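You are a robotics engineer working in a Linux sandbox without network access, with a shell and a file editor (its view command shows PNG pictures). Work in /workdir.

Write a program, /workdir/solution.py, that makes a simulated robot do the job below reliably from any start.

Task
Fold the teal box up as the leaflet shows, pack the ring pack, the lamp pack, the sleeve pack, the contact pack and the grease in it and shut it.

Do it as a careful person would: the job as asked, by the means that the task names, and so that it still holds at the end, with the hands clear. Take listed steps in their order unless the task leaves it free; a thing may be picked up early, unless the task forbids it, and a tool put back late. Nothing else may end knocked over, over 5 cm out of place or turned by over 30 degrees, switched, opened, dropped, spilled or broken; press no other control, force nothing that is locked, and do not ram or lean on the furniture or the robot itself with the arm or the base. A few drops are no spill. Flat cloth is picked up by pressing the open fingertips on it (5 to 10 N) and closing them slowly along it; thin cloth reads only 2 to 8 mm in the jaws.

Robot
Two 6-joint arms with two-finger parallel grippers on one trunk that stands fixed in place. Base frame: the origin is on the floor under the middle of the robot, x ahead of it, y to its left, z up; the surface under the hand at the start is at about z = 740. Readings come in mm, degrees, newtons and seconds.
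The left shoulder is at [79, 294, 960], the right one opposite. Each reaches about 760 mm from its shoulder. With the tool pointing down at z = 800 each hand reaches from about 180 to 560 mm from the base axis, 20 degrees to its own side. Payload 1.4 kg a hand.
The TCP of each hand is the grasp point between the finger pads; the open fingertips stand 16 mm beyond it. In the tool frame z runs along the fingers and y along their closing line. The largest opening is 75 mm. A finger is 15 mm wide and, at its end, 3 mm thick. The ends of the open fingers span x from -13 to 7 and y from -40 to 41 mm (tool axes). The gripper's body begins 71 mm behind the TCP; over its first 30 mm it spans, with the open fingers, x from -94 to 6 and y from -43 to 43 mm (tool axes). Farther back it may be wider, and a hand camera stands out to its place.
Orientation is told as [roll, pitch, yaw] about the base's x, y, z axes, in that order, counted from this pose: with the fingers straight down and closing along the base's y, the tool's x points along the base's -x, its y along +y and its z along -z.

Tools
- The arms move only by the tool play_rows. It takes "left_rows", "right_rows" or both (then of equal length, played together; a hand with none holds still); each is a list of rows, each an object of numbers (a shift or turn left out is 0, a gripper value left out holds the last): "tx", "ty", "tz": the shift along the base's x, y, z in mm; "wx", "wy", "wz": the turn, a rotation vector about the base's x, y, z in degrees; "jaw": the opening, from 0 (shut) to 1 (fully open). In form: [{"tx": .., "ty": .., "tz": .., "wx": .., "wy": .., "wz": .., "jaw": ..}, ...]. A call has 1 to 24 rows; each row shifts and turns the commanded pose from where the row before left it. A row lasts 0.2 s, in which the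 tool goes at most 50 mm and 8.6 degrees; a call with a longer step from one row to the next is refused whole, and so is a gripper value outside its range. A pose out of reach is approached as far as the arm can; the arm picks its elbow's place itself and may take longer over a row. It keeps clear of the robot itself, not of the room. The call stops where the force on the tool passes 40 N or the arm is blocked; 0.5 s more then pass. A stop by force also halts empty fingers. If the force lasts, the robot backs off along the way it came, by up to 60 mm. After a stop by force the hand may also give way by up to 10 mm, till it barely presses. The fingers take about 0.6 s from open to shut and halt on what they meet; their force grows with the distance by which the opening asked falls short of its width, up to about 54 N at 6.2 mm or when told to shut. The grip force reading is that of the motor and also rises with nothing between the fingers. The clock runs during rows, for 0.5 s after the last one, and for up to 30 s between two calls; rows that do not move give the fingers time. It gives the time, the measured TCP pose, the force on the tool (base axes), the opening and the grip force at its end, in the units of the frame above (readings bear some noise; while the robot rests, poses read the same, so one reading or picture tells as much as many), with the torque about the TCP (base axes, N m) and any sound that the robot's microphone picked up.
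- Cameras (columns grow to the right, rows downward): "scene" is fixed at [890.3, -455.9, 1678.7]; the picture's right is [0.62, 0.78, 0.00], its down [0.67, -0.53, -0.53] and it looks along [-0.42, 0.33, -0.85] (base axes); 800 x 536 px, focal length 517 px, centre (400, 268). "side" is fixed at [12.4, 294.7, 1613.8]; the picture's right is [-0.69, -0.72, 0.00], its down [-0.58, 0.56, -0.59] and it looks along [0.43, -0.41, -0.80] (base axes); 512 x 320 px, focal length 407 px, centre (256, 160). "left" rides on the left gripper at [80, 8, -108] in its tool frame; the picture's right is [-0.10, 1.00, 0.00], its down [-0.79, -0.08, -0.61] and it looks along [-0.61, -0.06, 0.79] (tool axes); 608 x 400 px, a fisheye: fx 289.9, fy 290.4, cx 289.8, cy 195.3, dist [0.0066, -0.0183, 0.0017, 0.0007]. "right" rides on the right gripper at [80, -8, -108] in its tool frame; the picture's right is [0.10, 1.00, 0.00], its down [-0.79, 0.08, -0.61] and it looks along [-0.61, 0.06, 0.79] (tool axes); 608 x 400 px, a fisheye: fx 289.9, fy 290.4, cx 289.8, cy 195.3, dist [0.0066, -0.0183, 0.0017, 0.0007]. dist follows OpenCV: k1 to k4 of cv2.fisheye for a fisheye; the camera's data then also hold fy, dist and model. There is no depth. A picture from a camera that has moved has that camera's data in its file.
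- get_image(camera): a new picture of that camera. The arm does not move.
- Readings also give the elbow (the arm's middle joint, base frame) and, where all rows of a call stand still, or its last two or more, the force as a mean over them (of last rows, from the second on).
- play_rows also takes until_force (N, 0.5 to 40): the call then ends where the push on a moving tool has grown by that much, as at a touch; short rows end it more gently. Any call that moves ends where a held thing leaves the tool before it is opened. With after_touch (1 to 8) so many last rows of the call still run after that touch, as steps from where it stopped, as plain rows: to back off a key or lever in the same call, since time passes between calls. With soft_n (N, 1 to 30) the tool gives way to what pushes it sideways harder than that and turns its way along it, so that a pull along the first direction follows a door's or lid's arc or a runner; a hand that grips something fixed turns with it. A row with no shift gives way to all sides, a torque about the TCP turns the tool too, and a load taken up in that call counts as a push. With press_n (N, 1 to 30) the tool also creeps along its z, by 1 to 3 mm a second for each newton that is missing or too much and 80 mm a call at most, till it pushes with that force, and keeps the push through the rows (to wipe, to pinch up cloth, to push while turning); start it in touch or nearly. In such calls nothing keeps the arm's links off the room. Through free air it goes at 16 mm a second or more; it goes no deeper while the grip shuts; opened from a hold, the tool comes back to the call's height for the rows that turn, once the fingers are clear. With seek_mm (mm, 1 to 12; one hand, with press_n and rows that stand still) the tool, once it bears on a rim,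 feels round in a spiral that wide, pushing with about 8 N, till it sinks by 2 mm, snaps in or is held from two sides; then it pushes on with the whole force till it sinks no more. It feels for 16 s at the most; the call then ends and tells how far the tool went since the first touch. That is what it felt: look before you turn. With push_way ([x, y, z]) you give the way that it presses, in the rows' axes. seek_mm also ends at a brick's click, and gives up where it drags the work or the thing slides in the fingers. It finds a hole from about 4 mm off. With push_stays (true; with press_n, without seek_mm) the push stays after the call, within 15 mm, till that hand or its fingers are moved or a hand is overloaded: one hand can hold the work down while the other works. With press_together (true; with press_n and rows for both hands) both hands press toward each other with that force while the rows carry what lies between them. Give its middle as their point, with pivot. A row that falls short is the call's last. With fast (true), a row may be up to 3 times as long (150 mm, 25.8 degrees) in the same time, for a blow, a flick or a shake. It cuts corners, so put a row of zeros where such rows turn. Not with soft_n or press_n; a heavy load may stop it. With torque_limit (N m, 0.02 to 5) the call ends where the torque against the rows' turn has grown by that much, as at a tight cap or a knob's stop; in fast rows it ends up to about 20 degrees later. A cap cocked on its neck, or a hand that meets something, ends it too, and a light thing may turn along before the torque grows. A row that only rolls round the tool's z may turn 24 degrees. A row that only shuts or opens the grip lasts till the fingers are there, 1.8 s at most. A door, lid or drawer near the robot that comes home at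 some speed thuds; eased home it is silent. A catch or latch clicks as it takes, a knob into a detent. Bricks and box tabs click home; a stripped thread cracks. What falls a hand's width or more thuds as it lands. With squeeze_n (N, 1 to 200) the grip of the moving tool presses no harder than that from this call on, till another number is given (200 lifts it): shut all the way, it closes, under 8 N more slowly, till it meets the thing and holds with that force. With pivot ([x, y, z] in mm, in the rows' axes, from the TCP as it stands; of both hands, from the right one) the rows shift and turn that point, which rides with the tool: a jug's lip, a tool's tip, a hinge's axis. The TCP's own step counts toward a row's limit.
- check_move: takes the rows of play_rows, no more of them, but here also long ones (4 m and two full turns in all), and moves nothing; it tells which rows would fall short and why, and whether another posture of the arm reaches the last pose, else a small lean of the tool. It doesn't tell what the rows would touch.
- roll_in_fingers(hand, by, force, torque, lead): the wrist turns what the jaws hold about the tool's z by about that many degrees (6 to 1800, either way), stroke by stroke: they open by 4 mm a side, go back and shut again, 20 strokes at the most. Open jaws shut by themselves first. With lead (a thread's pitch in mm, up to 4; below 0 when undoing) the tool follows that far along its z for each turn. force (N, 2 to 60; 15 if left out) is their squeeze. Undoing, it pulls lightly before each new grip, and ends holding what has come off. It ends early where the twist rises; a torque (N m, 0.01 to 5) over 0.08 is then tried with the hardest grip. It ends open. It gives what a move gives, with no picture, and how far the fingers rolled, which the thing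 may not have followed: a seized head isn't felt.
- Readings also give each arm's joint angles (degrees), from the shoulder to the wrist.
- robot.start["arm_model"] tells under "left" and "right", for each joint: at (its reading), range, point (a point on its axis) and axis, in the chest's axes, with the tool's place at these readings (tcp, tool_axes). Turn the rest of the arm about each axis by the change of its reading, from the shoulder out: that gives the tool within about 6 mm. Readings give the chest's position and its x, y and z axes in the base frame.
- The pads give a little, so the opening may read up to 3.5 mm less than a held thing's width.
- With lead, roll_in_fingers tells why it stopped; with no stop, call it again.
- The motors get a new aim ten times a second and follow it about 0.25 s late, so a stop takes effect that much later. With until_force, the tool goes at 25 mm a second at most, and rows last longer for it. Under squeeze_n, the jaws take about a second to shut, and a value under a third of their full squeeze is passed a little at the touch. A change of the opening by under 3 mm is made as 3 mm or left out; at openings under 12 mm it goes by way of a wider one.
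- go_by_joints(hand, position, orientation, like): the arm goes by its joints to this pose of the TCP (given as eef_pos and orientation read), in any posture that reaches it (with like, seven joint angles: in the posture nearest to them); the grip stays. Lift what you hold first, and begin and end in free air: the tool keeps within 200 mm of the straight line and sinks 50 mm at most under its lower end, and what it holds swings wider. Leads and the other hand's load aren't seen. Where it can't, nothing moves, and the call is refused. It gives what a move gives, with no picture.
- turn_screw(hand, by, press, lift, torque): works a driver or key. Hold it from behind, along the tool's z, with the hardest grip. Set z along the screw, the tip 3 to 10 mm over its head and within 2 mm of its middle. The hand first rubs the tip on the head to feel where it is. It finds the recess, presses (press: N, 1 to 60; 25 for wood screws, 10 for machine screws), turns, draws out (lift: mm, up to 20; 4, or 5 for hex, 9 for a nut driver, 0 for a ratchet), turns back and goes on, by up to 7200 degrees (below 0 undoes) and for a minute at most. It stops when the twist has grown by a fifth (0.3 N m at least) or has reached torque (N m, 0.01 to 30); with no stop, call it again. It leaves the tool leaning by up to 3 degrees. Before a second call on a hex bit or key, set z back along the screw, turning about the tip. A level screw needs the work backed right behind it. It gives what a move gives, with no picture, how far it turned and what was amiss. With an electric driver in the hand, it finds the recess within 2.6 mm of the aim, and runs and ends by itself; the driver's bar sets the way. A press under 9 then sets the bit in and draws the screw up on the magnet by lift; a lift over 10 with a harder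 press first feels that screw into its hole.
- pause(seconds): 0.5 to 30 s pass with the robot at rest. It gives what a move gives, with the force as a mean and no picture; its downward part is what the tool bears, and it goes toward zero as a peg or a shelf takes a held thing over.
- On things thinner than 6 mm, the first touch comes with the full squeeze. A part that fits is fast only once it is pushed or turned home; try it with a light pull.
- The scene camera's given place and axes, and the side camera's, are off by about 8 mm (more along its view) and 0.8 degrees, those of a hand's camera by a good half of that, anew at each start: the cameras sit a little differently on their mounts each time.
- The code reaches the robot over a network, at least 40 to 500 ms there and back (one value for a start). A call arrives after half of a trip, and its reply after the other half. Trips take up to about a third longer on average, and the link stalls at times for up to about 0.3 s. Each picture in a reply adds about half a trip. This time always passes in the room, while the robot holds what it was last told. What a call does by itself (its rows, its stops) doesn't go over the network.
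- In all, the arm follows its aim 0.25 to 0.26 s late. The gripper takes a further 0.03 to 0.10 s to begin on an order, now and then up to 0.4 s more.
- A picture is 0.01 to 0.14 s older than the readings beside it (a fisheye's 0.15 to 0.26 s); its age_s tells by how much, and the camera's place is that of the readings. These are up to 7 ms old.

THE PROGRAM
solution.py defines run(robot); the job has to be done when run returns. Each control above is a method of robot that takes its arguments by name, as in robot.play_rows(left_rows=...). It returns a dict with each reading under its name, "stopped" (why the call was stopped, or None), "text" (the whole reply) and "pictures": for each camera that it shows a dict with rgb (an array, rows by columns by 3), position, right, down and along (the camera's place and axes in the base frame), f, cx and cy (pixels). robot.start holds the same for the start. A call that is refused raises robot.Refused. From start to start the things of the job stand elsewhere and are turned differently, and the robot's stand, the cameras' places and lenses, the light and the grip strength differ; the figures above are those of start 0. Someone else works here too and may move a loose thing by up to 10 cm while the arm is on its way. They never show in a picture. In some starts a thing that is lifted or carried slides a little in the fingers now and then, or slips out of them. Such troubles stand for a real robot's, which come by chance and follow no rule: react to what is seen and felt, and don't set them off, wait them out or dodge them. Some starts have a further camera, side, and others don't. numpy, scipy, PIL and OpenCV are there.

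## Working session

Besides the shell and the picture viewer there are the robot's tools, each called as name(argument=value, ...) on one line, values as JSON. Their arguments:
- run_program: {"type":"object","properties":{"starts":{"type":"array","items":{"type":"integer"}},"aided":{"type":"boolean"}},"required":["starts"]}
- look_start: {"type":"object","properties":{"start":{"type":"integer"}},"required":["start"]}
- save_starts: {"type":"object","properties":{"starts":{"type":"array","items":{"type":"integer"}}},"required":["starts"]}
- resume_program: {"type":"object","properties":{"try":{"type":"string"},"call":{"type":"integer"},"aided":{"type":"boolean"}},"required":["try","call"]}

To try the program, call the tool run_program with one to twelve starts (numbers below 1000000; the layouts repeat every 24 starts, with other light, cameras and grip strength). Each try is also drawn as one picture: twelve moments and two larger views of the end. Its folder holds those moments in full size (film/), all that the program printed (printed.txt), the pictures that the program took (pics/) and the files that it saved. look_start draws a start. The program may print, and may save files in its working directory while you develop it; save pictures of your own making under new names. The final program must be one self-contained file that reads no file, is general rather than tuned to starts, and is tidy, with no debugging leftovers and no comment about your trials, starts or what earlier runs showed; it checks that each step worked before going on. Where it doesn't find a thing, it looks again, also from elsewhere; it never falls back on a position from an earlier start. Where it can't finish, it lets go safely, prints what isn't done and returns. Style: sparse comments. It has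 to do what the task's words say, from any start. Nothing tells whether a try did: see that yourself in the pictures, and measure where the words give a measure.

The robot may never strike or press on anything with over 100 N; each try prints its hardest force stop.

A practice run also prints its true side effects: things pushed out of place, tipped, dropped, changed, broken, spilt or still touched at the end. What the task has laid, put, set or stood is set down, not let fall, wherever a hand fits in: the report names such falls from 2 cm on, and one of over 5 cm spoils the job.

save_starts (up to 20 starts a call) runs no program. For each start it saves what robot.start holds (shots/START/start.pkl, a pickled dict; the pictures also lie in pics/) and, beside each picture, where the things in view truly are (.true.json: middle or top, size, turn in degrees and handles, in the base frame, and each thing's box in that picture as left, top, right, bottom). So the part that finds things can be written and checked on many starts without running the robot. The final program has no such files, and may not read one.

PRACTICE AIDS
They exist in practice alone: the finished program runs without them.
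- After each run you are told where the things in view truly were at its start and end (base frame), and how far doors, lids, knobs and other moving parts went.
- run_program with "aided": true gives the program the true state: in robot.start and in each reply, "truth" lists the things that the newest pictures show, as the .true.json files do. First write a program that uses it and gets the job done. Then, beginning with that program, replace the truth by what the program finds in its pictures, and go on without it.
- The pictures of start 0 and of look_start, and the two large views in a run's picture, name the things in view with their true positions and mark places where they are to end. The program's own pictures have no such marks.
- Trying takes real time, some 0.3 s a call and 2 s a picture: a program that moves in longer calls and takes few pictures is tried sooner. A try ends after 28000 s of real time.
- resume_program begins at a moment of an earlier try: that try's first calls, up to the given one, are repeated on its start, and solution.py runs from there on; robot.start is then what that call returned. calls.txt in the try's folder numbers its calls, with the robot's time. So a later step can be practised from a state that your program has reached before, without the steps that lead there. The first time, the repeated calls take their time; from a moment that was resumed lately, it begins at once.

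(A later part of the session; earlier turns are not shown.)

```bash
cd /workdir; cat src/a_core.py
```

```text
import cv2
import numpy as np
from scipy import ndimage
from scipy.optimize import least_squares
from scipy.spatial.transform import Rotation

TABLE = 740.0
X, Y, Z = np.eye(3)
HANDS = ("left", "right")


class Trouble(Exception):
    """A step did not work."""


# ---------------------------------------------------------------- geometry

def vec(*a):
    return np.array(a, float)


def unit(v):
    return v / (np.linalg.norm(v) + 1e-12)


def turn(axis, deg):
    x, y, z = axis
    K = np.array([[0, -z, y], [z, 0, -x], [-y, x, 0]])
    a = np.radians(deg)
    return np.eye(3) + np.sin(a) * K + (1 - np.cos(a)) * K @ K


def rotvec(v):
    return turn(unit(v), np.linalg.norm(v))


def logrot(R):
    return Rotation.from_matrix(R).as_rotvec(degrees=True)


def heading(deg):
    return turn(Z, deg) @ X


def bearing(v):
    return np.degrees(np.arctan2(v[1], v[0]))


def wrap(deg):
    return (deg + 180) % 360 - 180


def tool(body, tilt=0, toward=0):
    """Fingers down, the gripper's body toward one bearing, the tips tilted toward another."""
    return turn(heading(toward - 90), tilt) @ turn(Z, body) @ np.diag([-1.0, 1, -1])


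# ---------------------------------------------------------------- arms

TIP = vec(0, 0, 16)
STIFFNESS = vec(80, 80, 80, 10, 10, 10)   # N m / rad
BENDING = vec(0, .07, .08, .4, .45, 0)    # degrees / N m that the readings miss
MOST_GIVE = 100.0                         # mm; much more counts as a blocked arm
REST = vec(0, 0, 90, 0, 90, 0)
ALONG, WALL = heading(102), -672.0        # the arms keep to the left of this plane


class Arm:
    """Kinematics of one arm. errors: joint offsets, shift, camera shift, camera turn."""

    def __init__(self, name):
        self.name = name
        self.sign = s = 1 if name == "right" else -1
        self.base = vec(60, -300 * s, 960)
        self.points = self.base + [[0, 0, 0], [20, 0, 0], [20, 0, 264], [265, 0, 324], [339, 0, 324], [339, 0, 324]]
        self.axes = np.array([Z * s, Y, Y, Y, -Z * s, X * s])
        self.errors = np.zeros(15)
        self.views = []
        self.q = self.aim = None
        self.lag = np.zeros(6)

    def chain(self, q):
        R, t, P, A = np.eye(3), np.zeros(3), [], []
        for point, axis, angle in zip(self.points, self.axes, q - REST):
            P.append(R @ point + t)
            A.append(R @ axis)
            R = R @ turn(axis, angle)
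            t = P[-1] - R @ point
        return R @ (self.base + [505.3, 0, 280]) + t, R @ turn(Y, 90), np.array(P), np.array(A)

    def fk(self, q):
        return self.chain(q)[:2]

    def ik(self, p, R):
        """Joint angles, and the room that is left to the nearest limit."""
        x, _, z = R.T
        wrist = p - 166.3 * z - 44 * x
        out = heading(bearing(wrist - self.base))
        pitch = np.arctan2(-z[2], z @ out)
        up = out * np.sin(pitch) + Z * np.cos(pitch)
        J = wrist - self.base - 74 * (out * np.cos(pitch) - Z * np.sin(pitch)) - 20 * out
        span = np.linalg.norm(J)
        a, b, d = 264, 252.2, min(span, 515)
        q2 = 90 - np.degrees(np.arctan2(J[2], J @ out) + np.arccos((a * a + d * d - b * b) / (2 * a * d)))
        q3 = 193.76 - np.degrees(np.arccos((a * a + b * b - d * d) / (2 * a * b)))
        q4 = np.degrees(pitch) - q2 - q3 + 90
        side = self.sign * np.degrees(np.arcsin(z @ np.cross(Z, out)))
        q6 = self.sign * np.degrees(np.arctan2(x @ np.cross(up, z), -x @ up))
        room = min((510 - span) / 2, 88 - abs(q4), 75 - abs(side), 118 - abs(q6), 165 - q3,
                   (p[0] + R[0] @ [80, 0, -108] - 190) / 3, (p[0] + R[0] @ [-94, 0, -90] - 165) / 3,
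                   (wrist[0] - 180) / 3, (J[0] + 20 * out[0] - 132) / 2,
                   (min((wrist + 110 * up) @ ALONG, wrist @ ALONG - 20) - WALL - 40) / 3)
        return vec(self.sign * bearing(out), q2, q3, q4, 90 - side, q6), room

    def sag(self, q):
        p, R, P, A = self.chain(q)
        loads = ((P[1:3].mean(0), 1.2, 1), (P[2:4].mean(0), 1.0, 2), (P[4], .5, 3), (p + R @ [-44, 0, -110], 1.0, 5))
        torque = sum(np.cross(at - P, -9.81e-3 * kg * Z) * (np.arange(6) <= last)[:, None] for at, kg, last in loads)
        return BENDING * (torque * A).sum(1)

    def shift(self, errors):
        q = vec(0, 20, 90, 70, 90, 0)
        return errors[6:9] + self.fk(q)[0] - self.fk(q + np.r_[0, 0, 0, errors[3:6]])[0]

    def true_pose(self, q):
        p, R = self.fk(q + self.errors[:6] + self.sag(q))
        return p + self.shift(self.errors), R

    def command(self, point, R, at=TIP, force=None):
        """Joint aim that puts the tool's point `at` on `point` while it pushes with `force`."""
        q = self.ik(point - R @ at - self.shift(self.errors), R)[0] - self.errors[:6]
        q = q - self.sag(q) + self.lag
        if force is not None:
            p, R, P, A = self.chain(q)
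            give = np.degrees(np.cross(A, p + R @ at - P) @ force / 1000 / STIFFNESS)
            q = q + give * min(1, MOST_GIVE / (np.linalg.norm(self.fk(q + give)[0] - p) + 1e-9))
        return q


class Way:
    """A waypoint: where the tool's point `at` goes, its axes, the opening in mm and the push."""

    def __init__(self, point=None, R=None, jaw=None, force=None, at=None):
        self.point, self.R, self.jaw, self.force, self.at = point, R, jaw, force, at


class Motion:
    """Moves the hands along waypoints that are given in a frame on the table."""

    def __init__(self, robot):
        self.robot = robot
        self.arms = {h: Arm(h) for h in HANDS}
        self.origin, self.axes = vec(0, 0, TABLE), np.eye(3)
        self.read = {}
        self.take(robot.start)
        self.want = {}
        for h in HANDS:
            self.resync(h)

    def take(self, reply):
        self.read.update(reply)
        for h, arm in self.arms.items():
            if h + "_eef_pos" in reply:
                R = Rotation.from_euler("xyz", reply[h + "_orientation"], degrees=True).as_matrix() @ tool(0)
                arm.q = arm.ik(vec(*reply[h + "_eef_pos"]), R)[0]
        return reply

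    def call(self, name, **args):
        return self.take(getattr(self.robot, name)(**args))

    def resync(self, h):
        arm = self.arms[h]
        arm.aim, arm.lag = arm.fk(arm.q), np.zeros(6)
        p, R = arm.true_pose(arm.q)
        self.want[h] = Way(p + R @ TIP, R, at=TIP)

    def trim(self, h):
        """Makes up for what the joints trail by, as long as the hand goes on the same way."""
        arm = self.arms[h]
        arm.lag = np.clip(arm.ik(*arm.aim)[0] - arm.q, -2.5, 2.5)

    def world(self, p):
        return self.origin + self.axes @ p

    def local(self, p):
        return (p - self.origin) @ self.axes

    def tip(self, h, at=TIP):
        p, R = self.arms[h].true_pose(self.arms[h].q)
        return self.local(p + R @ at)

    def room(self, h, point, R, at=TIP):
        R = self.axes @ R
        return self.arms[h].ik(self.world(point) - R @ at, R)[1]

    def resolve(self, h, way):
        """Fills what the waypoint leaves out from the one before, and gives the joint aim."""
        last = self.want[h]
        at = last.at if way.at is None else way.at
        point = last.point + last.R @ (at - last.at) if way.point is None else self.world(way.point)
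        R = last.R if way.R is None else self.axes @ way.R
        force = None if way.force is None else self.axes @ way.force
        self.want[h] = Way(point, R, way.jaw, force, at)
        return self.arms[h].command(point, R, at, force)

    def move(self, step=45, **hands):
        """Straight lines, at most `step` mm a row."""
        paths = {}
        for h in HANDS:
            p, R = self.arms[h].aim
            for way in hands.pop(h, ()):
                p1, R1 = self.arms[h].fk(self.resolve(h, way))
                w = logrot(R1 @ R.T)
                n = int(max(np.linalg.norm(p1 - p) / step, np.linalg.norm(w) / 8)) + 1
                paths.setdefault(h, []).extend(
                    (p + (p1 - p) * k / n, rotvec(w * k / n) @ R, way.jaw) for k in range(1, n + 1))
                p, R = p1, R1
        return self.play(paths, **hands)

    def fly(self, **hands):
        """Through free air, by the joints."""
        paths = {}
        for h, ways in hands.items():
            arm = self.arms[h]
            q, arm.lag = arm.ik(*arm.aim)[0], np.zeros(6)
            for way in ways:
                q1 = self.resolve(h, way)
                for n in range(1, 80):
                    poses = [arm.fk(q + (q1 - q) * k / n) for k in range(n + 1)]
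                    if all(np.linalg.norm(a[0] - b[0]) < 48 and np.trace(a[1] @ b[1].T) > 2.9785
                           for a, b in zip(poses, poses[1:])):
                        break
                paths.setdefault(h, []).extend((*pose, way.jaw) for pose in poses[1:])
                q = q1
        return self.play(paths)

    def play(self, paths, **options):
        for first in range(0, max(map(len, paths.values())), 24):
            parts = {h: path[first:first + 24] for h, path in paths.items() if len(path) > first}
            args = {}
            for h, part in parts.items():
                arm, rows = self.arms[h], []
                for p, R, jaw in part:
                    step = np.r_[p - arm.aim[0], logrot(R @ arm.aim[1].T)]
                    rows.append(dict(zip(("tx", "ty", "tz", "wx", "wy", "wz"), np.round(step, 4).tolist())))
                    if jaw is not None:
                        rows[-1]["jaw"] = float(np.clip(jaw / 75, 0, 1))
                    arm.aim = p, R
                args[h + "_rows"] = rows + [{"tx": 0.0}] * (max(map(len, parts.values())) - len(rows))
            reply = self.call("play_rows", **args, **options)
            if reply["stopped"] or "out of reach" in reply["text"]:
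                for h in parts:
                    self.resync(h)
                return False
        return True
```

```bash
cd /workdir; cat src/f_fold.py; cat dev/stub.py dev/build.py dev/geom.py
```

```text
# ---------------------------------------------------------------- folding

HULL = np.array([(x, y, -71) for x in (-94, 6) for y in (-43, 43)] + [(102, y, z) for y in (-26, 26) for z in (-90, -130)])
SIDES = {1: "right side", -1: "left side"}


def finger(side, jaw):
    return TIP + Y * side * jaw / 2


def landing(p, R=None):
    return [Way(p + Z * 14, R), Way(p + Z * 7), Way(p + Z), Way(p - Z * 4)]


def astride(out, body, roll, pitch):
    """Jaws closing along bearing `out`; roll lifts the outer finger, pitch leans along the crease."""
    return turn(heading(out - 90), roll) @ tool(out + body, pitch, out + 90)


class Folder(Motion):
    def go(self, **args):
        if not self.move(**args):
            raise Trouble("a move was stopped")

    def radial(self, h, p):
        d = (self.world(p) - self.arms[h].base) @ self.axes
        return bearing(d), np.hypot(d[0], d[1])

    def lean(self, h, p, body=0):
        a, r = self.radial(h, p)
        return tool(a + body, np.clip((r - 350) / 6.5, -8, 42), a)

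    def ease(self, h, way):
        """Room of a waypoint to the joints' limits and to the table."""
        arm, R, p = self.arms[h], self.axes @ way.R, self.world(way.point)
        aim = arm.fk(arm.command(p, R, way.at, None if way.force is None else self.axes @ way.force))
        tcp = p - R @ way.at
        return min(arm.ik(*aim)[1], arm.ik(tcp, R)[1] - 3, (HULL @ R[2]).min() + tcp[2] - TABLE - 12)

    def park(self, *hands):
        self.fly(**{h: [Way(self.local(vec(330, -330 * self.arms[h].sign, 920)),
                            self.axes.T @ tool(20 * self.arms[h].sign), at=TIP)] for h in hands})

    def offset(self, goal, yaw):
        return self.local(vec(*goal, TABLE)), wrap(yaw - bearing(self.axes[:, 0]))

    def drag(self, points, shift, spin, press=9, gain=1.25):
        """Slides the flat blank under the fingertips."""
        n = int(np.linalg.norm(shift) / 20 + abs(spin) / 5) + 2
        self.fly(**{h: [Way(p + Z * 50, self.lean(h, p), 0, at=TIP)] for h, p in points.items()})
        ways = {}
        for h, p in points.items():
            P = [turn(Z, spin * gain * k / n) @ p + shift * gain * k / n for k in range(n + 1)]
            ways[h] = landing(p) + [Way(p, force=-Z * press)]
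            ways[h] += [Way(b, self.lean(h, b), force=unit(b - a) * (.4 * press + 1.5) - Z * press) for a, b in zip(P, P[1:])]
            ways[h] += [Way(force=-Z * press), Way(), Way(P[-1] + Z * 25), Way(P[-1] + Z * 70)]
        self.go(**ways)

    def plan_crease(self, h, hinges, out, first, most):
        """The place along the crease, the hand's turn and its lean that leave the arm most room."""
        best = (-np.inf,)
        for hinge in hinges:
            for body in (90, -90):
                def room(pitch, *stages):
                    return min(15, *(self.ease(h, Way(hinge - heading(out) * gap, astride(out, body, roll, pitch), None,
                                                      -Z * press, finger(np.sign(body), jaw)))
                                     for roll, gap, jaw, press in stages)) - .4 * abs(pitch)
                low = max((room(p, (first, 12, 75, 0), (15, 25, 70, 18)), p) for p in range(-24, 25, 4))
                high = max((min(room(p, (top, 20, 55, 11), (top, 0, 3, 3)), 0) - .1 * abs(p - low[1]) + (top - 58) * .6, p, top)
                           for p in range(-16, 17, 4) for top in (most, most - 8, most - 16))
                best = max(best, (low[0] + high[0], tuple(hinge), body, low[1], high[1], high[2]))
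        return best

    def crease(self, h, hinges, out, length, overhang=False, most=58):
        """One pass of folding a flap with one hand. True once the flap has been laid right over.

        One fingertip holds the panel down while the other takes the edge up. A flap that
        already stands steep enough is closed on instead, and turned by its faces."""
        first = -15 if overhang else -8
        _, hinge, body, low, high, top = self.plan_crease(h, hinges, out, first, most)
        u, side = heading(out), np.sign(body)

        def R(roll):
            return astride(out, body, roll, np.interp(roll, (15, top), (low, high)))

        def way(roll, span, jaw, press):
            return Way(pin, R(roll), jaw, -(Z + u * self.push) * press, finger(side, span))

        p = hinge + u * (length + 9) - Z * (9 if overhang else 1.5)
        self.fly(**{h: [Way(p + Z * 85, R(first), 75, at=finger(-side, 75))]})
        down = [Way(p + Z * 14), Way(p)] if overhang else landing(p)
        self.go(**{h: down + [Way(p - u * k, force=-Z * 3 * (not overhang) - u * 2) for k in (0, 6, 12, 17)]})
        pin = self.tip(h, finger(side, 75)) * [1, 1, 0] + Z * 3
        start = first if overhang else -4
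        self.go(**{h: [way(start, 75, 75, 6), way(start, 75, 75, self.N)]}, step=25)
        self.go(**{h: [way(start, 72, 0, self.N)] * 5}, squeeze_n=self.S)
        span = self.read[h + "_opening"]
        if span > 45:
            rolls = np.linspace(start, top, self.rows)[1:]
            self.move(**{h: [way(a, np.interp(a, (start, top), (span, span - 14)), 0, np.interp(a, (15, top), (self.N, 11)))
                             for a in rolls]})
            self.go(**{h: [way(top, w, 75, 3) for w in np.linspace(self.read[h + "_opening"], 75, 4)[1:]]
                       + [Way(pin + Z * 25), Way(pin + Z * 70, R(20))]})
            return False
        pin = self.tip(h) * [1, 1, 0] + Z * 3
        self.go(**{h: [way(0, 0, 0, 3)] * 5}, squeeze_n=30)
        pin = self.tip(h) * [1, 1, 0] + Z * 3
        self.go(**{h: [way(a, 0, 0, 4) for a in np.linspace(0, top + 4, 10)[1:]]})
        self.go(**{h: [way(a, 0, 0, 2) for a in np.linspace(top, 0, 9)] + [Way(pin, jaw=30), Way(), Way(pin + Z * 90)]})
        return True

    def carry(self, h, grips, goal, yaw):
        """Takes the box by a standing wall and slides it to a new place. grips: (point, bearing of the wall's normal)."""
        shift, spin = self.offset(goal, yaw)

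        def track(p, out, body, pitch, n):
            return [Way(turn(Z, spin * k) @ p + shift * k, astride(out + spin * k, body, 0, pitch), at=TIP)
                    for k in np.linspace(0, 1, n)]

        _, p, *posture = max((min(15, *(self.ease(h, w) for w in track(p, out, body, pitch, 3))) - .3 * abs(pitch), tuple(p), out, body, pitch)
                             for p, out in grips for body in (90, -90) for pitch in range(-24, 25, 6))
        ways = track(vec(*p), *posture, int(np.linalg.norm(shift) / 25 + abs(spin) / 5) + 3)
        self.fly(**{h: [Way(ways[0].point + Z * 70, ways[0].R, 50, at=TIP)]})
        self.go(**{h: ways[:1]})
        self.go(**{h: [Way(jaw=0)] * 5}, squeeze_n=40)
        self.go(**{h: ways + [Way(), Way(), Way(jaw=35), Way(), Way(), Way(ways[-1].point + Z * 80)]})

    def hold(self, h, p, R, press=20):
        self.fly(**{h: [Way(p + Z * 80, R, 0, at=TIP)]})
        self.go(**{h: landing(p) + [Way(p, force=-Z * press)]}, step=20)

    def stroke(self, hinge, out, length, start, end, body, pitch, preload=5.5):
        """Waypoints for the pad of one open finger that takes a flap's edge up and lays the flap over."""
        u, at = heading(out), finger(-np.sign(body), 75)
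        R = astride(out, body, -5, pitch)
        ways = []
        for a in np.arange(start, end + 1, 5.0):
            c, s = np.cos(np.radians(a)), np.sin(np.radians(a))
            if a <= 85:
                z = np.clip(length * (s - np.sin(np.radians(start))), 0, 29)
                p, force = u * (length * c + 1.5 * s) + Z * z, -u * preload + Z * np.interp(a, (0, 15, 45, 70), (0, 1.5, 1, 0))
            else:
                normal = Z * c - u * s
                p, force = (u * c + Z * s) * 28 - normal * 1.5, normal * 5
            ways.append(Way(hinge + p - Z * 1.5 * (a <= 85), R, 75, force, at))
        return ways
import sys; sys.path.insert(0,'/workdir/dev')
import build; exec(build.source('af'))
G=build.logged(Folder,globals())
def bring(g,goal,yaw):
    for i in range(3):
        g.true_frame(); d,a=g.offset(goal,yaw)
        if np.linalg.norm(d)<15 and abs(a)<4: break
        g.drag({'left':vec(70,-170,3),'right':vec(-50,130,3)},d,a)
    g.park('left')
def swing(g,*goals):
    for x,y,yaw in goals:
        g.true_frame(); a=bearing(g.axes[:,0])%360
        P=(vec(-20,-120,3),vec(30,130,3)) if a<185 else (vec(-70,-100,3),vec(60,130,3))
        g.drag(dict(zip(HANDS,P)),*g.offset((x,y),yaw))
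"""dev: exec the src parts into one namespace and add logging"""
import glob,os,re,sys,pickle,time
def source(parts=None):
    return '\n\n'.join(open(f).read() for f in sorted(glob.glob('/workdir/src/[a-z]_*.py')) if parts is None or os.path.basename(f)[0] in parts)
SHORT={'right front ear':'RFe','left front ear':'LFe','right back ear':'RBe','left back ear':'LBe','right side':'R','left side':'L','front wall':'F','wall top':'T','inner wall':'I','back wall':'B','lid':'Lid','right lid wing':'Rw','left lid wing':'Lw','lid flap':'Flap'}
def logged(Base,ns):
    import numpy as np
    np.set_printoptions(precision=1,suppress=True,linewidth=200)
    class G(Base):
        quiet=False
        def __init__(s,robot):
            sys.stdout=open('out.txt','w',buffering=1); s.no=int(re.search(r'start(\d+)',os.getcwd()).group(1)); s.T={}; s.n=0; s.log=[]; s.pics=[]; s.seen=[]; s.tag=''; s.moved=[]; s.states={}
            if 'left_eef_pos' not in robot.start: robot.start=dict(robot.start,**robot.pause(seconds=.5)); s.n+=1
            super().__init__(robot)
        def cached_cal(s):
            f=f'/workdir/dev/cache/cal{s.no}.pkl'
            for h,x in pickle.load(open(f,'rb')).items(): s.arms[h].errors=x; s.resync(h)
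        def take(s,r):
            if 'truth' in r: s.seen=[t['name'] for t in r['truth']]
            for t in r.get('truth',[]): s.T[t['name']]=t
            s.log.append({k:v for k,v in r.items() if k!='pictures'})
            return super().take(r)
        def call(s,name,**a):
            r=super().call(name,**a); s.n+=1
            s.states[s.n]=pickle.dumps(dict({k:v for k,v in s.__dict__.items() if k not in('robot','log','pics','states','read','want','arms','n','old')},want={h:w.__dict__ for h,w in s.want.items()},arms={h:m.__dict__ for h,m in s.arms.items()},read={k:v for k,v in s.read.items() if k!='pictures'}))
            if name=='get_image':
                s.pics.append(dict(r['pictures'][a['camera']],cam=a['camera'],n=s.n,q={h:m.q for h,m in s.arms.items()},errors={h:m.errors for h,m in s.arms.items()},T=dict(s.T),seen=list(s.seen),tag=s.tag))
            ex=[l for l in r['text'].split('\n') if l and not re.match(r'(time|left_|right_|chest|left joints|right joints|stopped|taken)',l)]
            hs=[h for h in s.arms if h+'_rows' in a]
            fn=[f.function for f in __import__('inspect').stack()[1:6] if f.function not in('play','move','fly','call')][:1]
            o=f"#{s.n} {fn[0] if fn else ''} {s.tag} t={s.read['time']:.0f} {r.get('stopped') or ''} {ex or ''}" if name!='get_image' else f"#{s.n} pic {a['camera']}"
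            for h in hs:
                w=s.want[h]; t=s.tip(h,w.at); o+=f" {h[0]}{t.round().astype(int)} e{(t-s.local(w.point)).round().astype(int)} F{(s.read[h+'_ft_force']@s.axes).round().astype(int)} o{s.read[h+'_opening']:.0f}/{s.read[h+'_finger_force']:.0f}"
            b=s.T.get('teal box')
            if b: o+=f" | {b['centre'][0]:.0f},{b['centre'][1]:.0f},{b['yaw']%360:.0f}"+(f" t{b['tilt']} z{b['centre'][2]:.0f}" if b['tilt'] or b['centre'][2]>742 else '')+' '
            now={SHORT.get(n[9:],n[9:]):round(s.T[n]['now']) for n in sorted(s.seen) if 'now' in s.T[n]}
            old=s.__dict__.setdefault('old',{}); o+=' '.join(f"{k}={v}" for k,v in now.items() if v!=old.get(k,0)); old.update(now)
            print(re.sub(r' +',' ',o).replace('[ ','['),flush=True); s.tag=''
            return r
        def true_frame(s):
            b=s.T['teal box']; s.origin=ns['vec'](*b['centre'][:2],740); s.axes=ns['turn'](ns['Z'],b['yaw'])
        def now(s,name): return s.T.get('teal box '+name,{}).get('now',0)
        def save(s): pickle.dump((s.log,s.pics),open('log.pkl','wb')); pickle.dump(s.states,open('states.pkl','wb'))
        def restore(s,run,n):
            d=pickle.loads(pickle.load(open(f'/workdir/runs/{run}/states.pkl','rb'))[n])
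            for h,w in d.pop('want').items(): s.want[h].__dict__.update(w)
            for h,m in d.pop('arms').items(): s.arms[h].__dict__.update(m)
            s.__dict__.update(d); s.n=n
    return G
"""offline clearance check: fake robot + point models"""
import numpy as np, build
from scipy.spatial import cKDTree
ns={}; exec(build.source('a'),ns); Arm=ns['Arm']; turn=ns['turn']; X,Y,Z=np.eye(3); from flat import OUT
from scipy.spatial.transform import Rotation as Rot
def boxpts(lo,hi,d=10):
    g=np.stack(np.meshgrid(*[np.linspace(a,b,max(2,int((b-a)/d)+2)) for a,b in zip(lo,hi)]),-1).reshape(-1,3)
    return g[((g==lo)|(g==hi)).any(1)]
def cyl(a,b,r,d=12):
    u=(b-a)/np.linalg.norm(b-a); v=np.cross(u,[.3,.5,.81]); v/=np.linalg.norm(v); w=np.cross(u,v); t=np.linspace(0,2*np.pi,int(6.3*r/d)+3)
    ring=np.outer(np.cos(t),v)+np.outer(np.sin(t),w)
    return np.concatenate([c+ring*r for c in np.linspace(a,b,int(np.linalg.norm(b-a)/d)+2)]+[c+ring*r/2 for c in (a,b)])
FIN=np.array([(x,y,z) for z in np.linspace(16,-71,16) for x in np.linspace(-np.interp(-z,(-16,31,44,52),(8,45,62,92)),7,int(3+(16-z)/8)) for y in (0,min(26,(16-z)*.36))])
BODY=np.concatenate([boxpts((-94,-43,-101),(6,43,-71)),cyl(np.array([-44,0,-101.]),np.array([-44,0,-200.]),31),boxpts((60,-26,-130),(102,26,-90)),cyl(np.array([-15,0,-140.]),np.array([80,0,-112.]),8)])
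def hand(arm,q,jaw,fingers=True,body=True):
    p,R,P,A=arm.chain(q); o=[]
    if fingers: o+=[(FIN*[1,s,1]+Y*s*(jaw/2+2))@R.T+p for s in(1,-1)]
    if body:
        w=A[4]*-arm.sign; o+=[BODY@R.T+p,cyl(P[4],P[4]+w*95,31),cyl(P[3]-A[3]*35,P[3]+A[3]*35,32),cyl(P[3],P[4]+w*60,25),cyl(P[3],P[2],28,20)]
    return np.concatenate(o)
PAN={ # parent, hinge point, outward, polygon
'base':(None,None,None,[(-100,-85),(100,-85),(100,85),(-100,85)]),
'F':('base',(0,-86.8),(0,-1),[(-102,-87),(102,-87),(102,-139),(-102,-139)]),'T':('F',(0,-139.7),(0,-1),[(-98,-140),(98,-140),(98,-146),(-98,-146)]),
'I':('T',(0,-146.5),(0,-1),[(-98,-147),(98,-147),(96,-199),(-96,-199)]),'B':('base',(0,86.4),(0,1),[(-102,87),(102,87),(102,139),(-102,139)]),
'Lid':('B',(0,139.2),(0,1),[(-97,140),(97,140),(97,303),(-97,303)]),'Flap':('Lid',(0,303),(0,1),[(-92,303),(92,303),(81,350),(-81,350)])}
for n,s in(('R',1),('L',-1)):
    PAN[n]=('base',(101.5*s,0),(s,0),[(101.5*s,-84),(155*s,-84),(155*s,84),(101.5*s,84)])
    PAN[n+'w']=('Lid',(97.1*s,0),(s,0),[(97*s,146),(122*s,162),(143*s,198),(143*s,281),(97*s,297)])
    for e,t in(('Fe',-1),('Be',1)): PAN[n+e]=(n,(0,83*t),(0,t),[(105*s,83*t),(105*s,143.5*t),(143*s,143.5*t),(153.5*s,123*t),(153.5*s,83*t)])
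def fill(poly):
    import cv2; P=np.array(poly,np.float32); g=np.stack(np.meshgrid(np.arange(P[:,0].min(),P[:,0].max(),6),np.arange(P[:,1].min(),P[:,1].max(),6)),-1).reshape(-1,2)
    g=[p for p in g if cv2.pointPolygonTest(P,tuple(map(float,p)),False)>0]+[p for a,b in zip(P,np.roll(P,1,0)) for p in np.linspace(a,b,int(np.linalg.norm(a-b)/4)+2)]
    return np.c_[np.array(g),np.full(len(g),1.5)]
PTS={n:fill(v[3]) for n,v in PAN.items()}
def panels(ang):
    out={}
    for n in PAN:
        P=PTS[n]; m=n
        while PAN[m][0]:
            par,h,u,_=PAN[m]; h=np.array([*h,1.5]); P=(P-h)@turn(np.cross([*u,0],Z),ang.get(m,0)).T+h; m=par
        out[n]=P
    return out
class Fake:
    def __init__(s):
        s.arms={h:Arm(h) for h in('left','right')}; s.pose={'left':(np.array([330,200,980.]),ns['tool'](0)),'right':(np.array([320,-200,970.]),ns['tool'](0))}; s.jaw={h:75 for h in s.arms}; s.t=0; s.start=s.reply(); s.trace=[]
    def reply(s):
        r=dict(stopped=None,text='',time=s.t)
        for h,(p,R) in s.pose.items(): r.update({h+'_eef_pos':p,h+'_orientation':Rot.from_matrix(R@ns['tool'](0).T).as_euler('xyz',degrees=True),h+'_opening':s.jaw[h],h+'_finger_force':0,h+'_ft_force':np.zeros(3)})
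        return r
    def pause(s,seconds): s.t+=seconds; s.trace=[]; return s.reply()
    def play_rows(s,**k):
        s.trace=[]; n=len(k.get('left_rows') or k.get('right_rows')); s.t+=n*.2+.9
        for i in range(n):
            for h in s.arms:
                if h+'_rows' in k:
                    r=k[h+'_rows'][i]; v=np.array([r.get(a,0) for a in('tx','ty','tz','wx','wy','wz')],float); p,R=s.pose[h]
                    assert np.linalg.norm(v[:3])<=50 and np.linalg.norm(v[3:])<=8.6,v
                    s.pose[h]=p+v[:3],ns['rotvec'](v[3:])@R; s.jaw[h]=r.get('jaw',s.jaw[h]/75)*75
            s.trace.append((dict(s.pose),dict(s.jaw)))
        return s.reply()
def checked(Base,noff=False):
    """prints per call: ik room, hand-hand gap, gap of hand bodies / fingers to the raised panels"""
    class G(Base):
        ang={}; tag=''; quiet=False
        def __init__(s): super().__init__(Fake()); s.ang={}; s.worst=[999]*3
        def resolve(s,h,w):
            if noff: w=type(w)(w.point,w.R,w.jaw,None,w.at)
            return super().resolve(h,w)
        def call(s,name,**a):
            if name=='get_image': return {}
            r=super().call(name,**a); tr=s.robot.trace; hs=[h for h in s.arms if h+'_rows' in a]
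            if not tr: return r
            room=gap=bb=999; who=''; P=panels(s.ang); names=[n for n in P if P[n][:,2].max()>8]
            for pose,jaw in tr[::-2]:
                ik={h:s.arms[h].ik(*pose[h]) for h in s.arms}; room=min([room]+[ik[h][1] for h in hs])
                C={h:hand(s.arms[h],ik[h][0],jaw[h]) for h in ik}; gap=min(gap,cKDTree(C['left']).query(C['right'],distance_upper_bound=150)[0].min())
                for h in hs:
                    B=s.local(hand(s.arms[h],ik[h][0],jaw[h],False)); t=cKDTree(B)
                    for n,d in [('table',B[:,2].min())]+[(n,t.query(P[n])[0].min()) for n in names]:
                        if d<bb: bb,who=d,h[0]+n
            s.worst=[min(a,b) for a,b in zip(s.worst,(room,gap,bb))]
            fn=[f.function for f in __import__('inspect').stack()[1:6] if f.function not in('play','move','fly','call')][:1]
            if not s.quiet or room<8 or gap<25 or bb<15: print(f"{fn[0]} {s.tag} t={s.robot.t:.0f} room {room:.0f} gap {gap:.0f} body {bb:.0f} {who}")
            s.tag=''; return r
        def true_frame(s): pass
        def put(s,x,y,yaw): s.origin=np.array([x,y,740.]); s.axes=turn(Z,yaw)
    return G
```

```bash
cd /workdir; cat dev/e1.py dev/e2.py
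```

```text
PSI={1:11,-1:-4}

def ew(s,ramp,a,e,jaw=None,back=0,r=33,d=39):
    T=turn(X,-ramp); S=turn(Y,-s*a); E=turn(X,-e); O=vec(0,139,1.5)
    R=T@S@E@turn(Z,-s*PSI[s])@np.array([-s*X,s*Z,Y]).T
    p=O+T@(vec(s*101.5,-222,0)+S@E@vec(s*r,-d,0))
    return Way(p-R[:,2]*back,R,jaw,at=TIP)
def ear(g,s,ramp=22):
    w=ew(s,0,0,28,30,48); g.fly(left=[Way(w.point+Z*30,w.R,30,at=TIP)])
    g.go(left=[ew(s,0,0,28,30,b) for b in(52,32)],step=12); g.trim('left')
    g.go(left=[ew(s,0,0,28,30,b) for b in(28,0)],step=10)
    g.go(left=[Way(jaw=0)]*4,squeeze_n=200); g.arms['left'].lag*=0
    g.go(left=[ew(s,ramp*k,0,28*(1-k)) for k in (.3,.6,1)]+[ew(s,ramp,a,0) for a in range(15,136,15)],step=30)
    g.go(left=[ew(s,ramp,a,0) for a in (145,152,158)]+[Way()]*15)
    g.go(left=[ew(s,ramp,a,0) for a in (140,115,84)]+[Way(jaw=22)]*3+[ew(s,ramp,84,0,22,35)])
    g.go(left=[Way(g.tip('left')+Z*50)])
def pusher(g,h,p):
    a,r=g.radial(h,p); return tool(a,np.clip((r-350)/6.5,16,42),a)
def sweep_ear(g,h,s,t,top=150,r=36,z=9):
    O=vec(s*101.5,t*83,z); W=[]
    for a in range(0,top+1,15):
        c,n=np.cos(np.radians(a)),np.sin(np.radians(a)); u=vec(-s*n,t*c,0); m=vec(s*c,t*n,0)
        W.append(Way(O+u*r+m*5,force=-m*1.5))
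    p=O+vec(s*42,t*r,0); R=pusher(g,h,O)
    g.fly(**{h:[Way(p+Z*85,R,0,at=TIP)]})
    g.go(**{h:[Way(p+Z*10),Way(p)]+W+[Way()]*4},step=20)
    q=O+vec(-s*52,-t*8,0)
    g.go(**{h:[Way(q),Way(q+vec(-s*22,0,0)),Way(q+vec(-s*22,0,80))]},step=25)
def cracks(g):
    g.S,g.N,g.push,g.rows=8,20,.1,10
    for s in (-1,1):
        g.true_frame(); print(g.plan_crease('right',[vec(s*124,-83,0)],270,-8,50)); g.crease('right',[vec(s*124,-83,0)],270,60.5,most=50)
def fric(g,roll=-6,H=15):
    e=vec(0,-198.5,0); R=astride(270,-90,roll,-6); at=finger(1,40)
    g.fly(left=[Way(e-Y*12+Z*80,R,40,at=at)])
    g.go(left=landing(e-Y*12)+[Way(e-Y*12,force=-Z*8),Way(e,force=-Z*8+Y*7)],step=12)
    g.go(left=[Way(e,force=-Z*8+Y*H)],right=[Way(force=-Z*24-Y*6)],step=12)
    P=[(0,0,H),(0,5,H),(0,10,H),(1,16,H),(2,22,H),(3,28,H),(7,38,13),(15,48,10),(25,58,8),(38,66,6),(52,72,5),(66,76,4),(76,78,4)]
    g.go(left=[Way(e+Y*y+Z*z,astride(270,-90,roll-y*.08,-6-y*.1),force=Y*f) for y,z,f in P],right=[Way(force=-Z*24-Y*6)]*6+[Way(force=-Z*24)])
    g.go(left=[Way(e+Y*40+Z*60),Way(e+Z*35),Way(e-Y*50+Z*35)])
    return g.now('front wall')>12

def vee(g,top=58):
    O=vec(0,139,0); R=lambda el:astride(270,-90,el-90,0)
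    g.fly(left=[Way(vec(0,-235,35),R(30),0,at=TIP)])
    g.go(left=[Way(vec(0,-200,10)),Way(vec(0,-170,6)),Way(vec(0,-170,25)),Way(vec(0,-168,48)),Way(vec(0,-130,35))],step=15)
    tip=lambda a:O+turn(X,-a)@vec(0,-262,0)
    g.go(left=[Way(tip(a),R(max(30,a-20))) for a in np.linspace(10,top,10)]+[Way()]*3)
    g.go(left=[Way(tip(a),R(max(30,a-20))) for a in np.linspace(top,10,7)]+[Way(tip(10)-Y*110+Z*30),Way(tip(10)-Y*110+Z*70)])
def slant(g,h,p,toward,tilt=40,ways=None):
    best=max((min(12,*(g.ease(h,Way(q,tool(a,t,a),at=TIP)) for q in p))-.15*abs(a-toward)-.2*abs(t-tilt),a,t) for a in range(toward-70,toward+71,10) for t in (tilt-8,tilt,tilt+6))
    print('slant',best); return tool(best[1],best[2],best[1])
def sweep_ear(g,h,s,t,top=150,r=40,z=16):
    O=vec(s*101.5,t*83,z); W=[]
    for a in range(0,top+1,15):
        c,n=np.cos(np.radians(a)),np.sin(np.radians(a)); u=vec(-s*n,t*c,0); m=vec(s*c,t*n,0)
        W.append(Way(O+u*r+m*5,force=-m*1.5))
    p=O+vec(s*42,t*r,0); q=O+vec(-s*56,-t*8,0); R=slant(g,h,[p,W[-1].point,q],180+t*90)
    g.fly(**{h:[Way(p+Z*75,R,0,at=TIP)]})
    g.go(**{h:[Way(p+Z*10),Way(p)]+W+[Way()]*4},step=20)
    g.go(**{h:[Way(q),Way(q+vec(-s*20,0,0)),Way(q+vec(-s*20,0,80))]},step=25)
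def chain(F,H,r=35):
    u=lambda a:vec(0,-np.cos(np.radians(a)),np.sin(np.radians(a))); n=u(F+H+90)
    return vec(0,-86.8,1.5)+u(F)*52.9+u(F+min(H,90))*6.8+u(F+H)*r-n*1.5,n
def roll_over(g,x=10):
    R=lambda roll,pitch=0:astride(270,-90,roll,pitch); A=lambda jaw:finger(-1,jaw); X0=X*x
    g.fly(left=[Way(vec(x,-240,45),R(-58),0,at=TIP)])
    g.go(left=[Way(vec(x,-205,17)),Way(vec(x,-168,12))],step=15)
    W=[]
    for F,H,roll,pitch,jaw,f in [(0,37,-58,0,0,1),(12,37,-55,0,0,2),(25,38,-50,0,0,2),(38,40,-45,-2,0,2),(50,42,-40,-5,0,2),(62,45,-34,-8,15,2),(75,48,-28,-11,35,2.5),(87,52,-22,-14,55,3),(90,62,-18,-16,62,3.5)]:
        p,n=chain(F,H); W.append(Way(p+X0,R(roll,pitch),jaw,n*f,A(jaw)))
    g.go(left=W,step=15); W=[]
    for H,roll in [(75,-15),(90,-12),(105,-10),(120,-8),(135,-6)]:
        p,n=chain(90,H,38); jaw=p[1]+92; W.append(Way(p+X0,R(roll,-22),jaw,n*4,A(jaw)))
    g.go(left=W+[Way(force=n*4)]*2,step=12); W=[]
    for H in (150,165):
        p,n=chain(90,H,40); jaw=p[1]+91; W.append(Way(p+X0,R(-4,-22),jaw,-Z*2,A(jaw)))
    g.go(left=W+[Way()]*2,step=8)
    g.go(left=[Way(vec(x,-83,14),jaw=0,at=TIP)]*5,squeeze_n=200)
    g.go(left=[Way(jaw=50)]*5)
def hold_base(g,press=24):
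    p=vec(0,62,3); g.hold('right',p,tool(200,24,235),press)
def prise(g,x=25):
    p=vec(102,15,28); R=astride(0,90,0,-8); O=vec(-60,330,0); T=rotvec(unit(vec(-1,-.3,0))*4.5)
    g.fly(right=[Way(p+vec(12,0,70),R,45,at=TIP)]); g.go(right=[Way(p)],step=20)
    g.go(right=[Way(jaw=0)]*4,squeeze_n=200)
    g.go(right=[Way(O+T@(p-O),T@R)],step=8)
    L=lambda roll:astride(270,-90,roll,0)
    g.fly(left=[Way(vec(x,-240,45),L(-58),0,at=TIP)])
    g.go(left=[Way(vec(x,-215,12)),Way(vec(x,-180,10))],step=15)
    g.go(right=[Way(p,R),Way(force=-Z*10)],left=[Way(vec(x,-178,20))],step=8)
    W=[]
    for F,roll in [(20,-56),(30,-52),(40,-48),(50,-44),(58,-40)]:
        q,n=chain(F,8,30); W.append(Way(q+X*x,L(roll),0,n*1.5))
    g.go(left=W,step=15)
    g.go(left=[Way(chain(20,0,40)[0]+X*x,L(-52)),Way(vec(x,-240,45))],right=[Way(),Way(jaw=35),Way(),Way(),Way(p+vec(10,0,70))],step=25)
def roll_over(g,x=10):
    R=lambda roll,pitch=0:astride(270,-90,roll,pitch); A=lambda jaw:finger(-1,jaw); X0=X*x
    g.fly(left=[Way(vec(x,-230,35),R(-55),0,at=TIP)])
    g.go(left=[Way(vec(x,-205,20)),Way(vec(x,-170,18))],step=15)
    W=[]
    for F,H,roll,pitch,jaw,f in [(25,5,-55,0,0,1.5),(38,8,-50,0,0,1.5),(50,10,-45,-2,0,1.5),(62,12,-40,-5,0,1.5),(75,14,-34,-8,0,1.5),(87,18,-28,-11,15,2),(90,32,-24,-14,30,3),(90,46,-21,-15,45,3.5),(90,60,-18,-16,58,3.5)]:
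        p,n=chain(F,H); W.append(Way(p+X0,R(roll,pitch),jaw,n*f,A(jaw)))
    g.go(left=W,step=15); W=[]
    for H,roll in [(75,-15),(90,-12),(105,-10),(120,-8),(135,-6)]:
        p,n=chain(90,H,38); jaw=p[1]+92; W.append(Way(p+X0,R(roll,-22),jaw,n*4,A(jaw)))
    g.go(left=W[:2]); g.go(left=W[2:]+[Way(force=n*4)]*2,step=12); W=[]
    for H in (150,165):
        p,n=chain(90,H,40); jaw=p[1]+91; W.append(Way(p+X0,R(-4,-22),jaw,-Z*2,A(jaw)))
    g.go(left=W+[Way()]*2,step=8)
    g.go(left=[Way(vec(x,-83,16),jaw=0,at=TIP)]*5,squeeze_n=200)
    g.go(left=[Way(jaw=50)]*5)
def ear(g,s,ramp=22,top=170):
    bend=lambda a:-np.interp(a,(128,150,160,170,180),(0,12,19,26,30))
    w=ew(s,0,0,28,30,48); g.fly(left=[Way(w.point+Z*30,w.R,30,at=TIP)])
    g.go(left=[ew(s,0,0,28,30,b) for b in(52,32)],step=12); g.trim('left')
    g.go(left=[ew(s,0,0,28,30,b) for b in(28,0)],step=10)
    g.go(left=[Way(jaw=0)]*4,squeeze_n=200); g.arms['left'].lag*=0
    if g.read['left_opening']<1.2 and not g.quiet: raise Trouble('missed')
    g.go(left=[ew(s,ramp*k,0,28*(1-k)) for k in (.3,.6,1)]+[ew(s,ramp,a,0) for a in range(15,121,15)],step=30)
    g.go(left=[ew(s,ramp,a,bend(a)) for a in np.linspace(130,top,7)]+[Way()]*15)
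    g.go(left=[ew(s,ramp,a,bend(a)) for a in (155,140,128,92)]+[Way(jaw=22)]*3+[ew(s,ramp,92,0,22,35)])
    g.go(left=[Way(g.tip('left')+Z*50)])
def cracks(g):
    g.S,g.N,g.push,g.rows=8,20,.1,10
    for s in (-1,1):
        for k in range(3):
            g.true_frame(); g.crease('right',[vec(s*124,-83,0)],270,60.5,most=50)
            if g.now(SIDES[s][:-4]+'front ear')>12: break
def roll2(g,x=10):
    R=lambda roll,pitch=0:astride(270,-90,roll,pitch); A=lambda jaw:finger(-1,jaw); X0=X*x
    W=[]
    for F,H,roll,pitch,jaw,f in [(40,25,-45,-2,0,0),(52,32,-40,-5,0,0),(62,42,-33,-8,10,1),(71,52,-26,-12,35,1.5),(78,62,-20,-15,58,2),(83,75,-15,-20,58,2.5),(86,90,-12,-22,50,3)]:
        p,n=chain(F,H,38); W.append(Way(p+X0,R(roll,pitch),jaw,n*f,A(jaw)))
    g.go(left=[Way(chain(70,30)[0]+X0,R(-25,-12),20,at=A(20))]+W[:1],step=20)
    g.go(left=W[1:5],step=15); g.go(left=W[5:],step=15); W=[]
    for H,roll in [(105,-10),(120,-8),(135,-6)]:
        p,n=chain(88,H,38); jaw=p[1]+92; W.append(Way(p+X0,R(roll,-22),jaw,n*4,A(jaw)))
    g.go(left=W+[Way(force=n*4)]*2,step=12); W=[]
    for H in (150,165):
        p,n=chain(90,H,40); jaw=p[1]+91; W.append(Way(p+X0,R(-4,-22),jaw,-Z*2,A(jaw)))
    g.go(left=W+[Way()]*2,step=8)
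    g.go(left=[Way(vec(x,-83,16),jaw=0,at=TIP)]*5,squeeze_n=200)
    g.go(left=[Way(jaw=50)]*5)
def side_grip(sig,y=35,r=28,pitch=-20):
    S=turn(Y,90-sig); return Way(vec(101.5,y,1.5)+S@Z*r,S@astride(0,-90,0,pitch),at=TIP)
def front(g,x=22,press=16):
    w=side_grip(76); O=vec(-60,330,0); T=rotvec(unit(vec(-1,-.3,0))*4.5)
    g.fly(right=[Way(w.point-w.R[:,2]*70,w.R,45,at=TIP)]); g.go(right=[w],step=20)
    g.go(right=[Way(jaw=0)]*4,squeeze_n=200)
    g.go(right=[Way(O+T@(w.point-O),T@w.R)],step=8)
    R=lambda roll,pitch=0:astride(270,-90,roll,pitch); A=lambda jaw:finger(-1,jaw); X0=X*x
    g.fly(left=[Way(vec(x,-240,45),R(-58),0,at=TIP)])
    g.go(left=[Way(vec(x,-215,12)),Way(vec(x,-180,10))],step=15)
    g.go(right=[w,Way(force=-Z*press)],left=[Way(vec(x,-178,20))],step=8)
    g.true_frame()
    def ways(rows,r=33):
        return [Way(chain(F,H,r)[0]+X0,R(roll,pitch),jaw,chain(F,H)[1]*f,A(jaw)) for F,H,roll,pitch,jaw,f in rows]
    g.go(left=ways([(20,8,-56,0,0,1.5),(30,8,-52,0,0,1.5),(40,8,-48,0,0,1.5),(50,10,-44,-2,0,1.5),(62,12,-40,-5,0,1.5),(74,14,-34,-8,0,1.5)]),step=15)
    u=side_grip(92); u.force=-Z*press; g.go(right=[u,Way(force=u.force)],step=8)
    g.go(left=ways([(87,18,-28,-11,15,2),(90,32,-24,-14,30,3),(90,46,-21,-15,45,3.5),(90,60,-18,-16,58,3.5)],36),step=15); W=[]
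    for H,roll in [(75,-15),(90,-12),(105,-10),(120,-8),(135,-6)]:
        p,n=chain(90,H,38); jaw=p[1]+92; W.append(Way(p+X0,R(roll,-24),jaw,n*4,A(jaw)))
    g.go(left=W[:2]); g.go(left=W[2:]+[Way(force=n*4)]*2,step=12); W=[]
    for H in (150,165):
        p,n=chain(90,H,40); jaw=p[1]+91; W.append(Way(p+X0,R(-5,-24),jaw,-Z*2,A(jaw)))
    g.go(left=W+[Way()]*2,step=8)
    g.go(left=[Way(vec(x,-83,16),jaw=0,at=TIP)]*5,squeeze_n=200)
    g.go(left=[Way(jaw=50)]*5)
```

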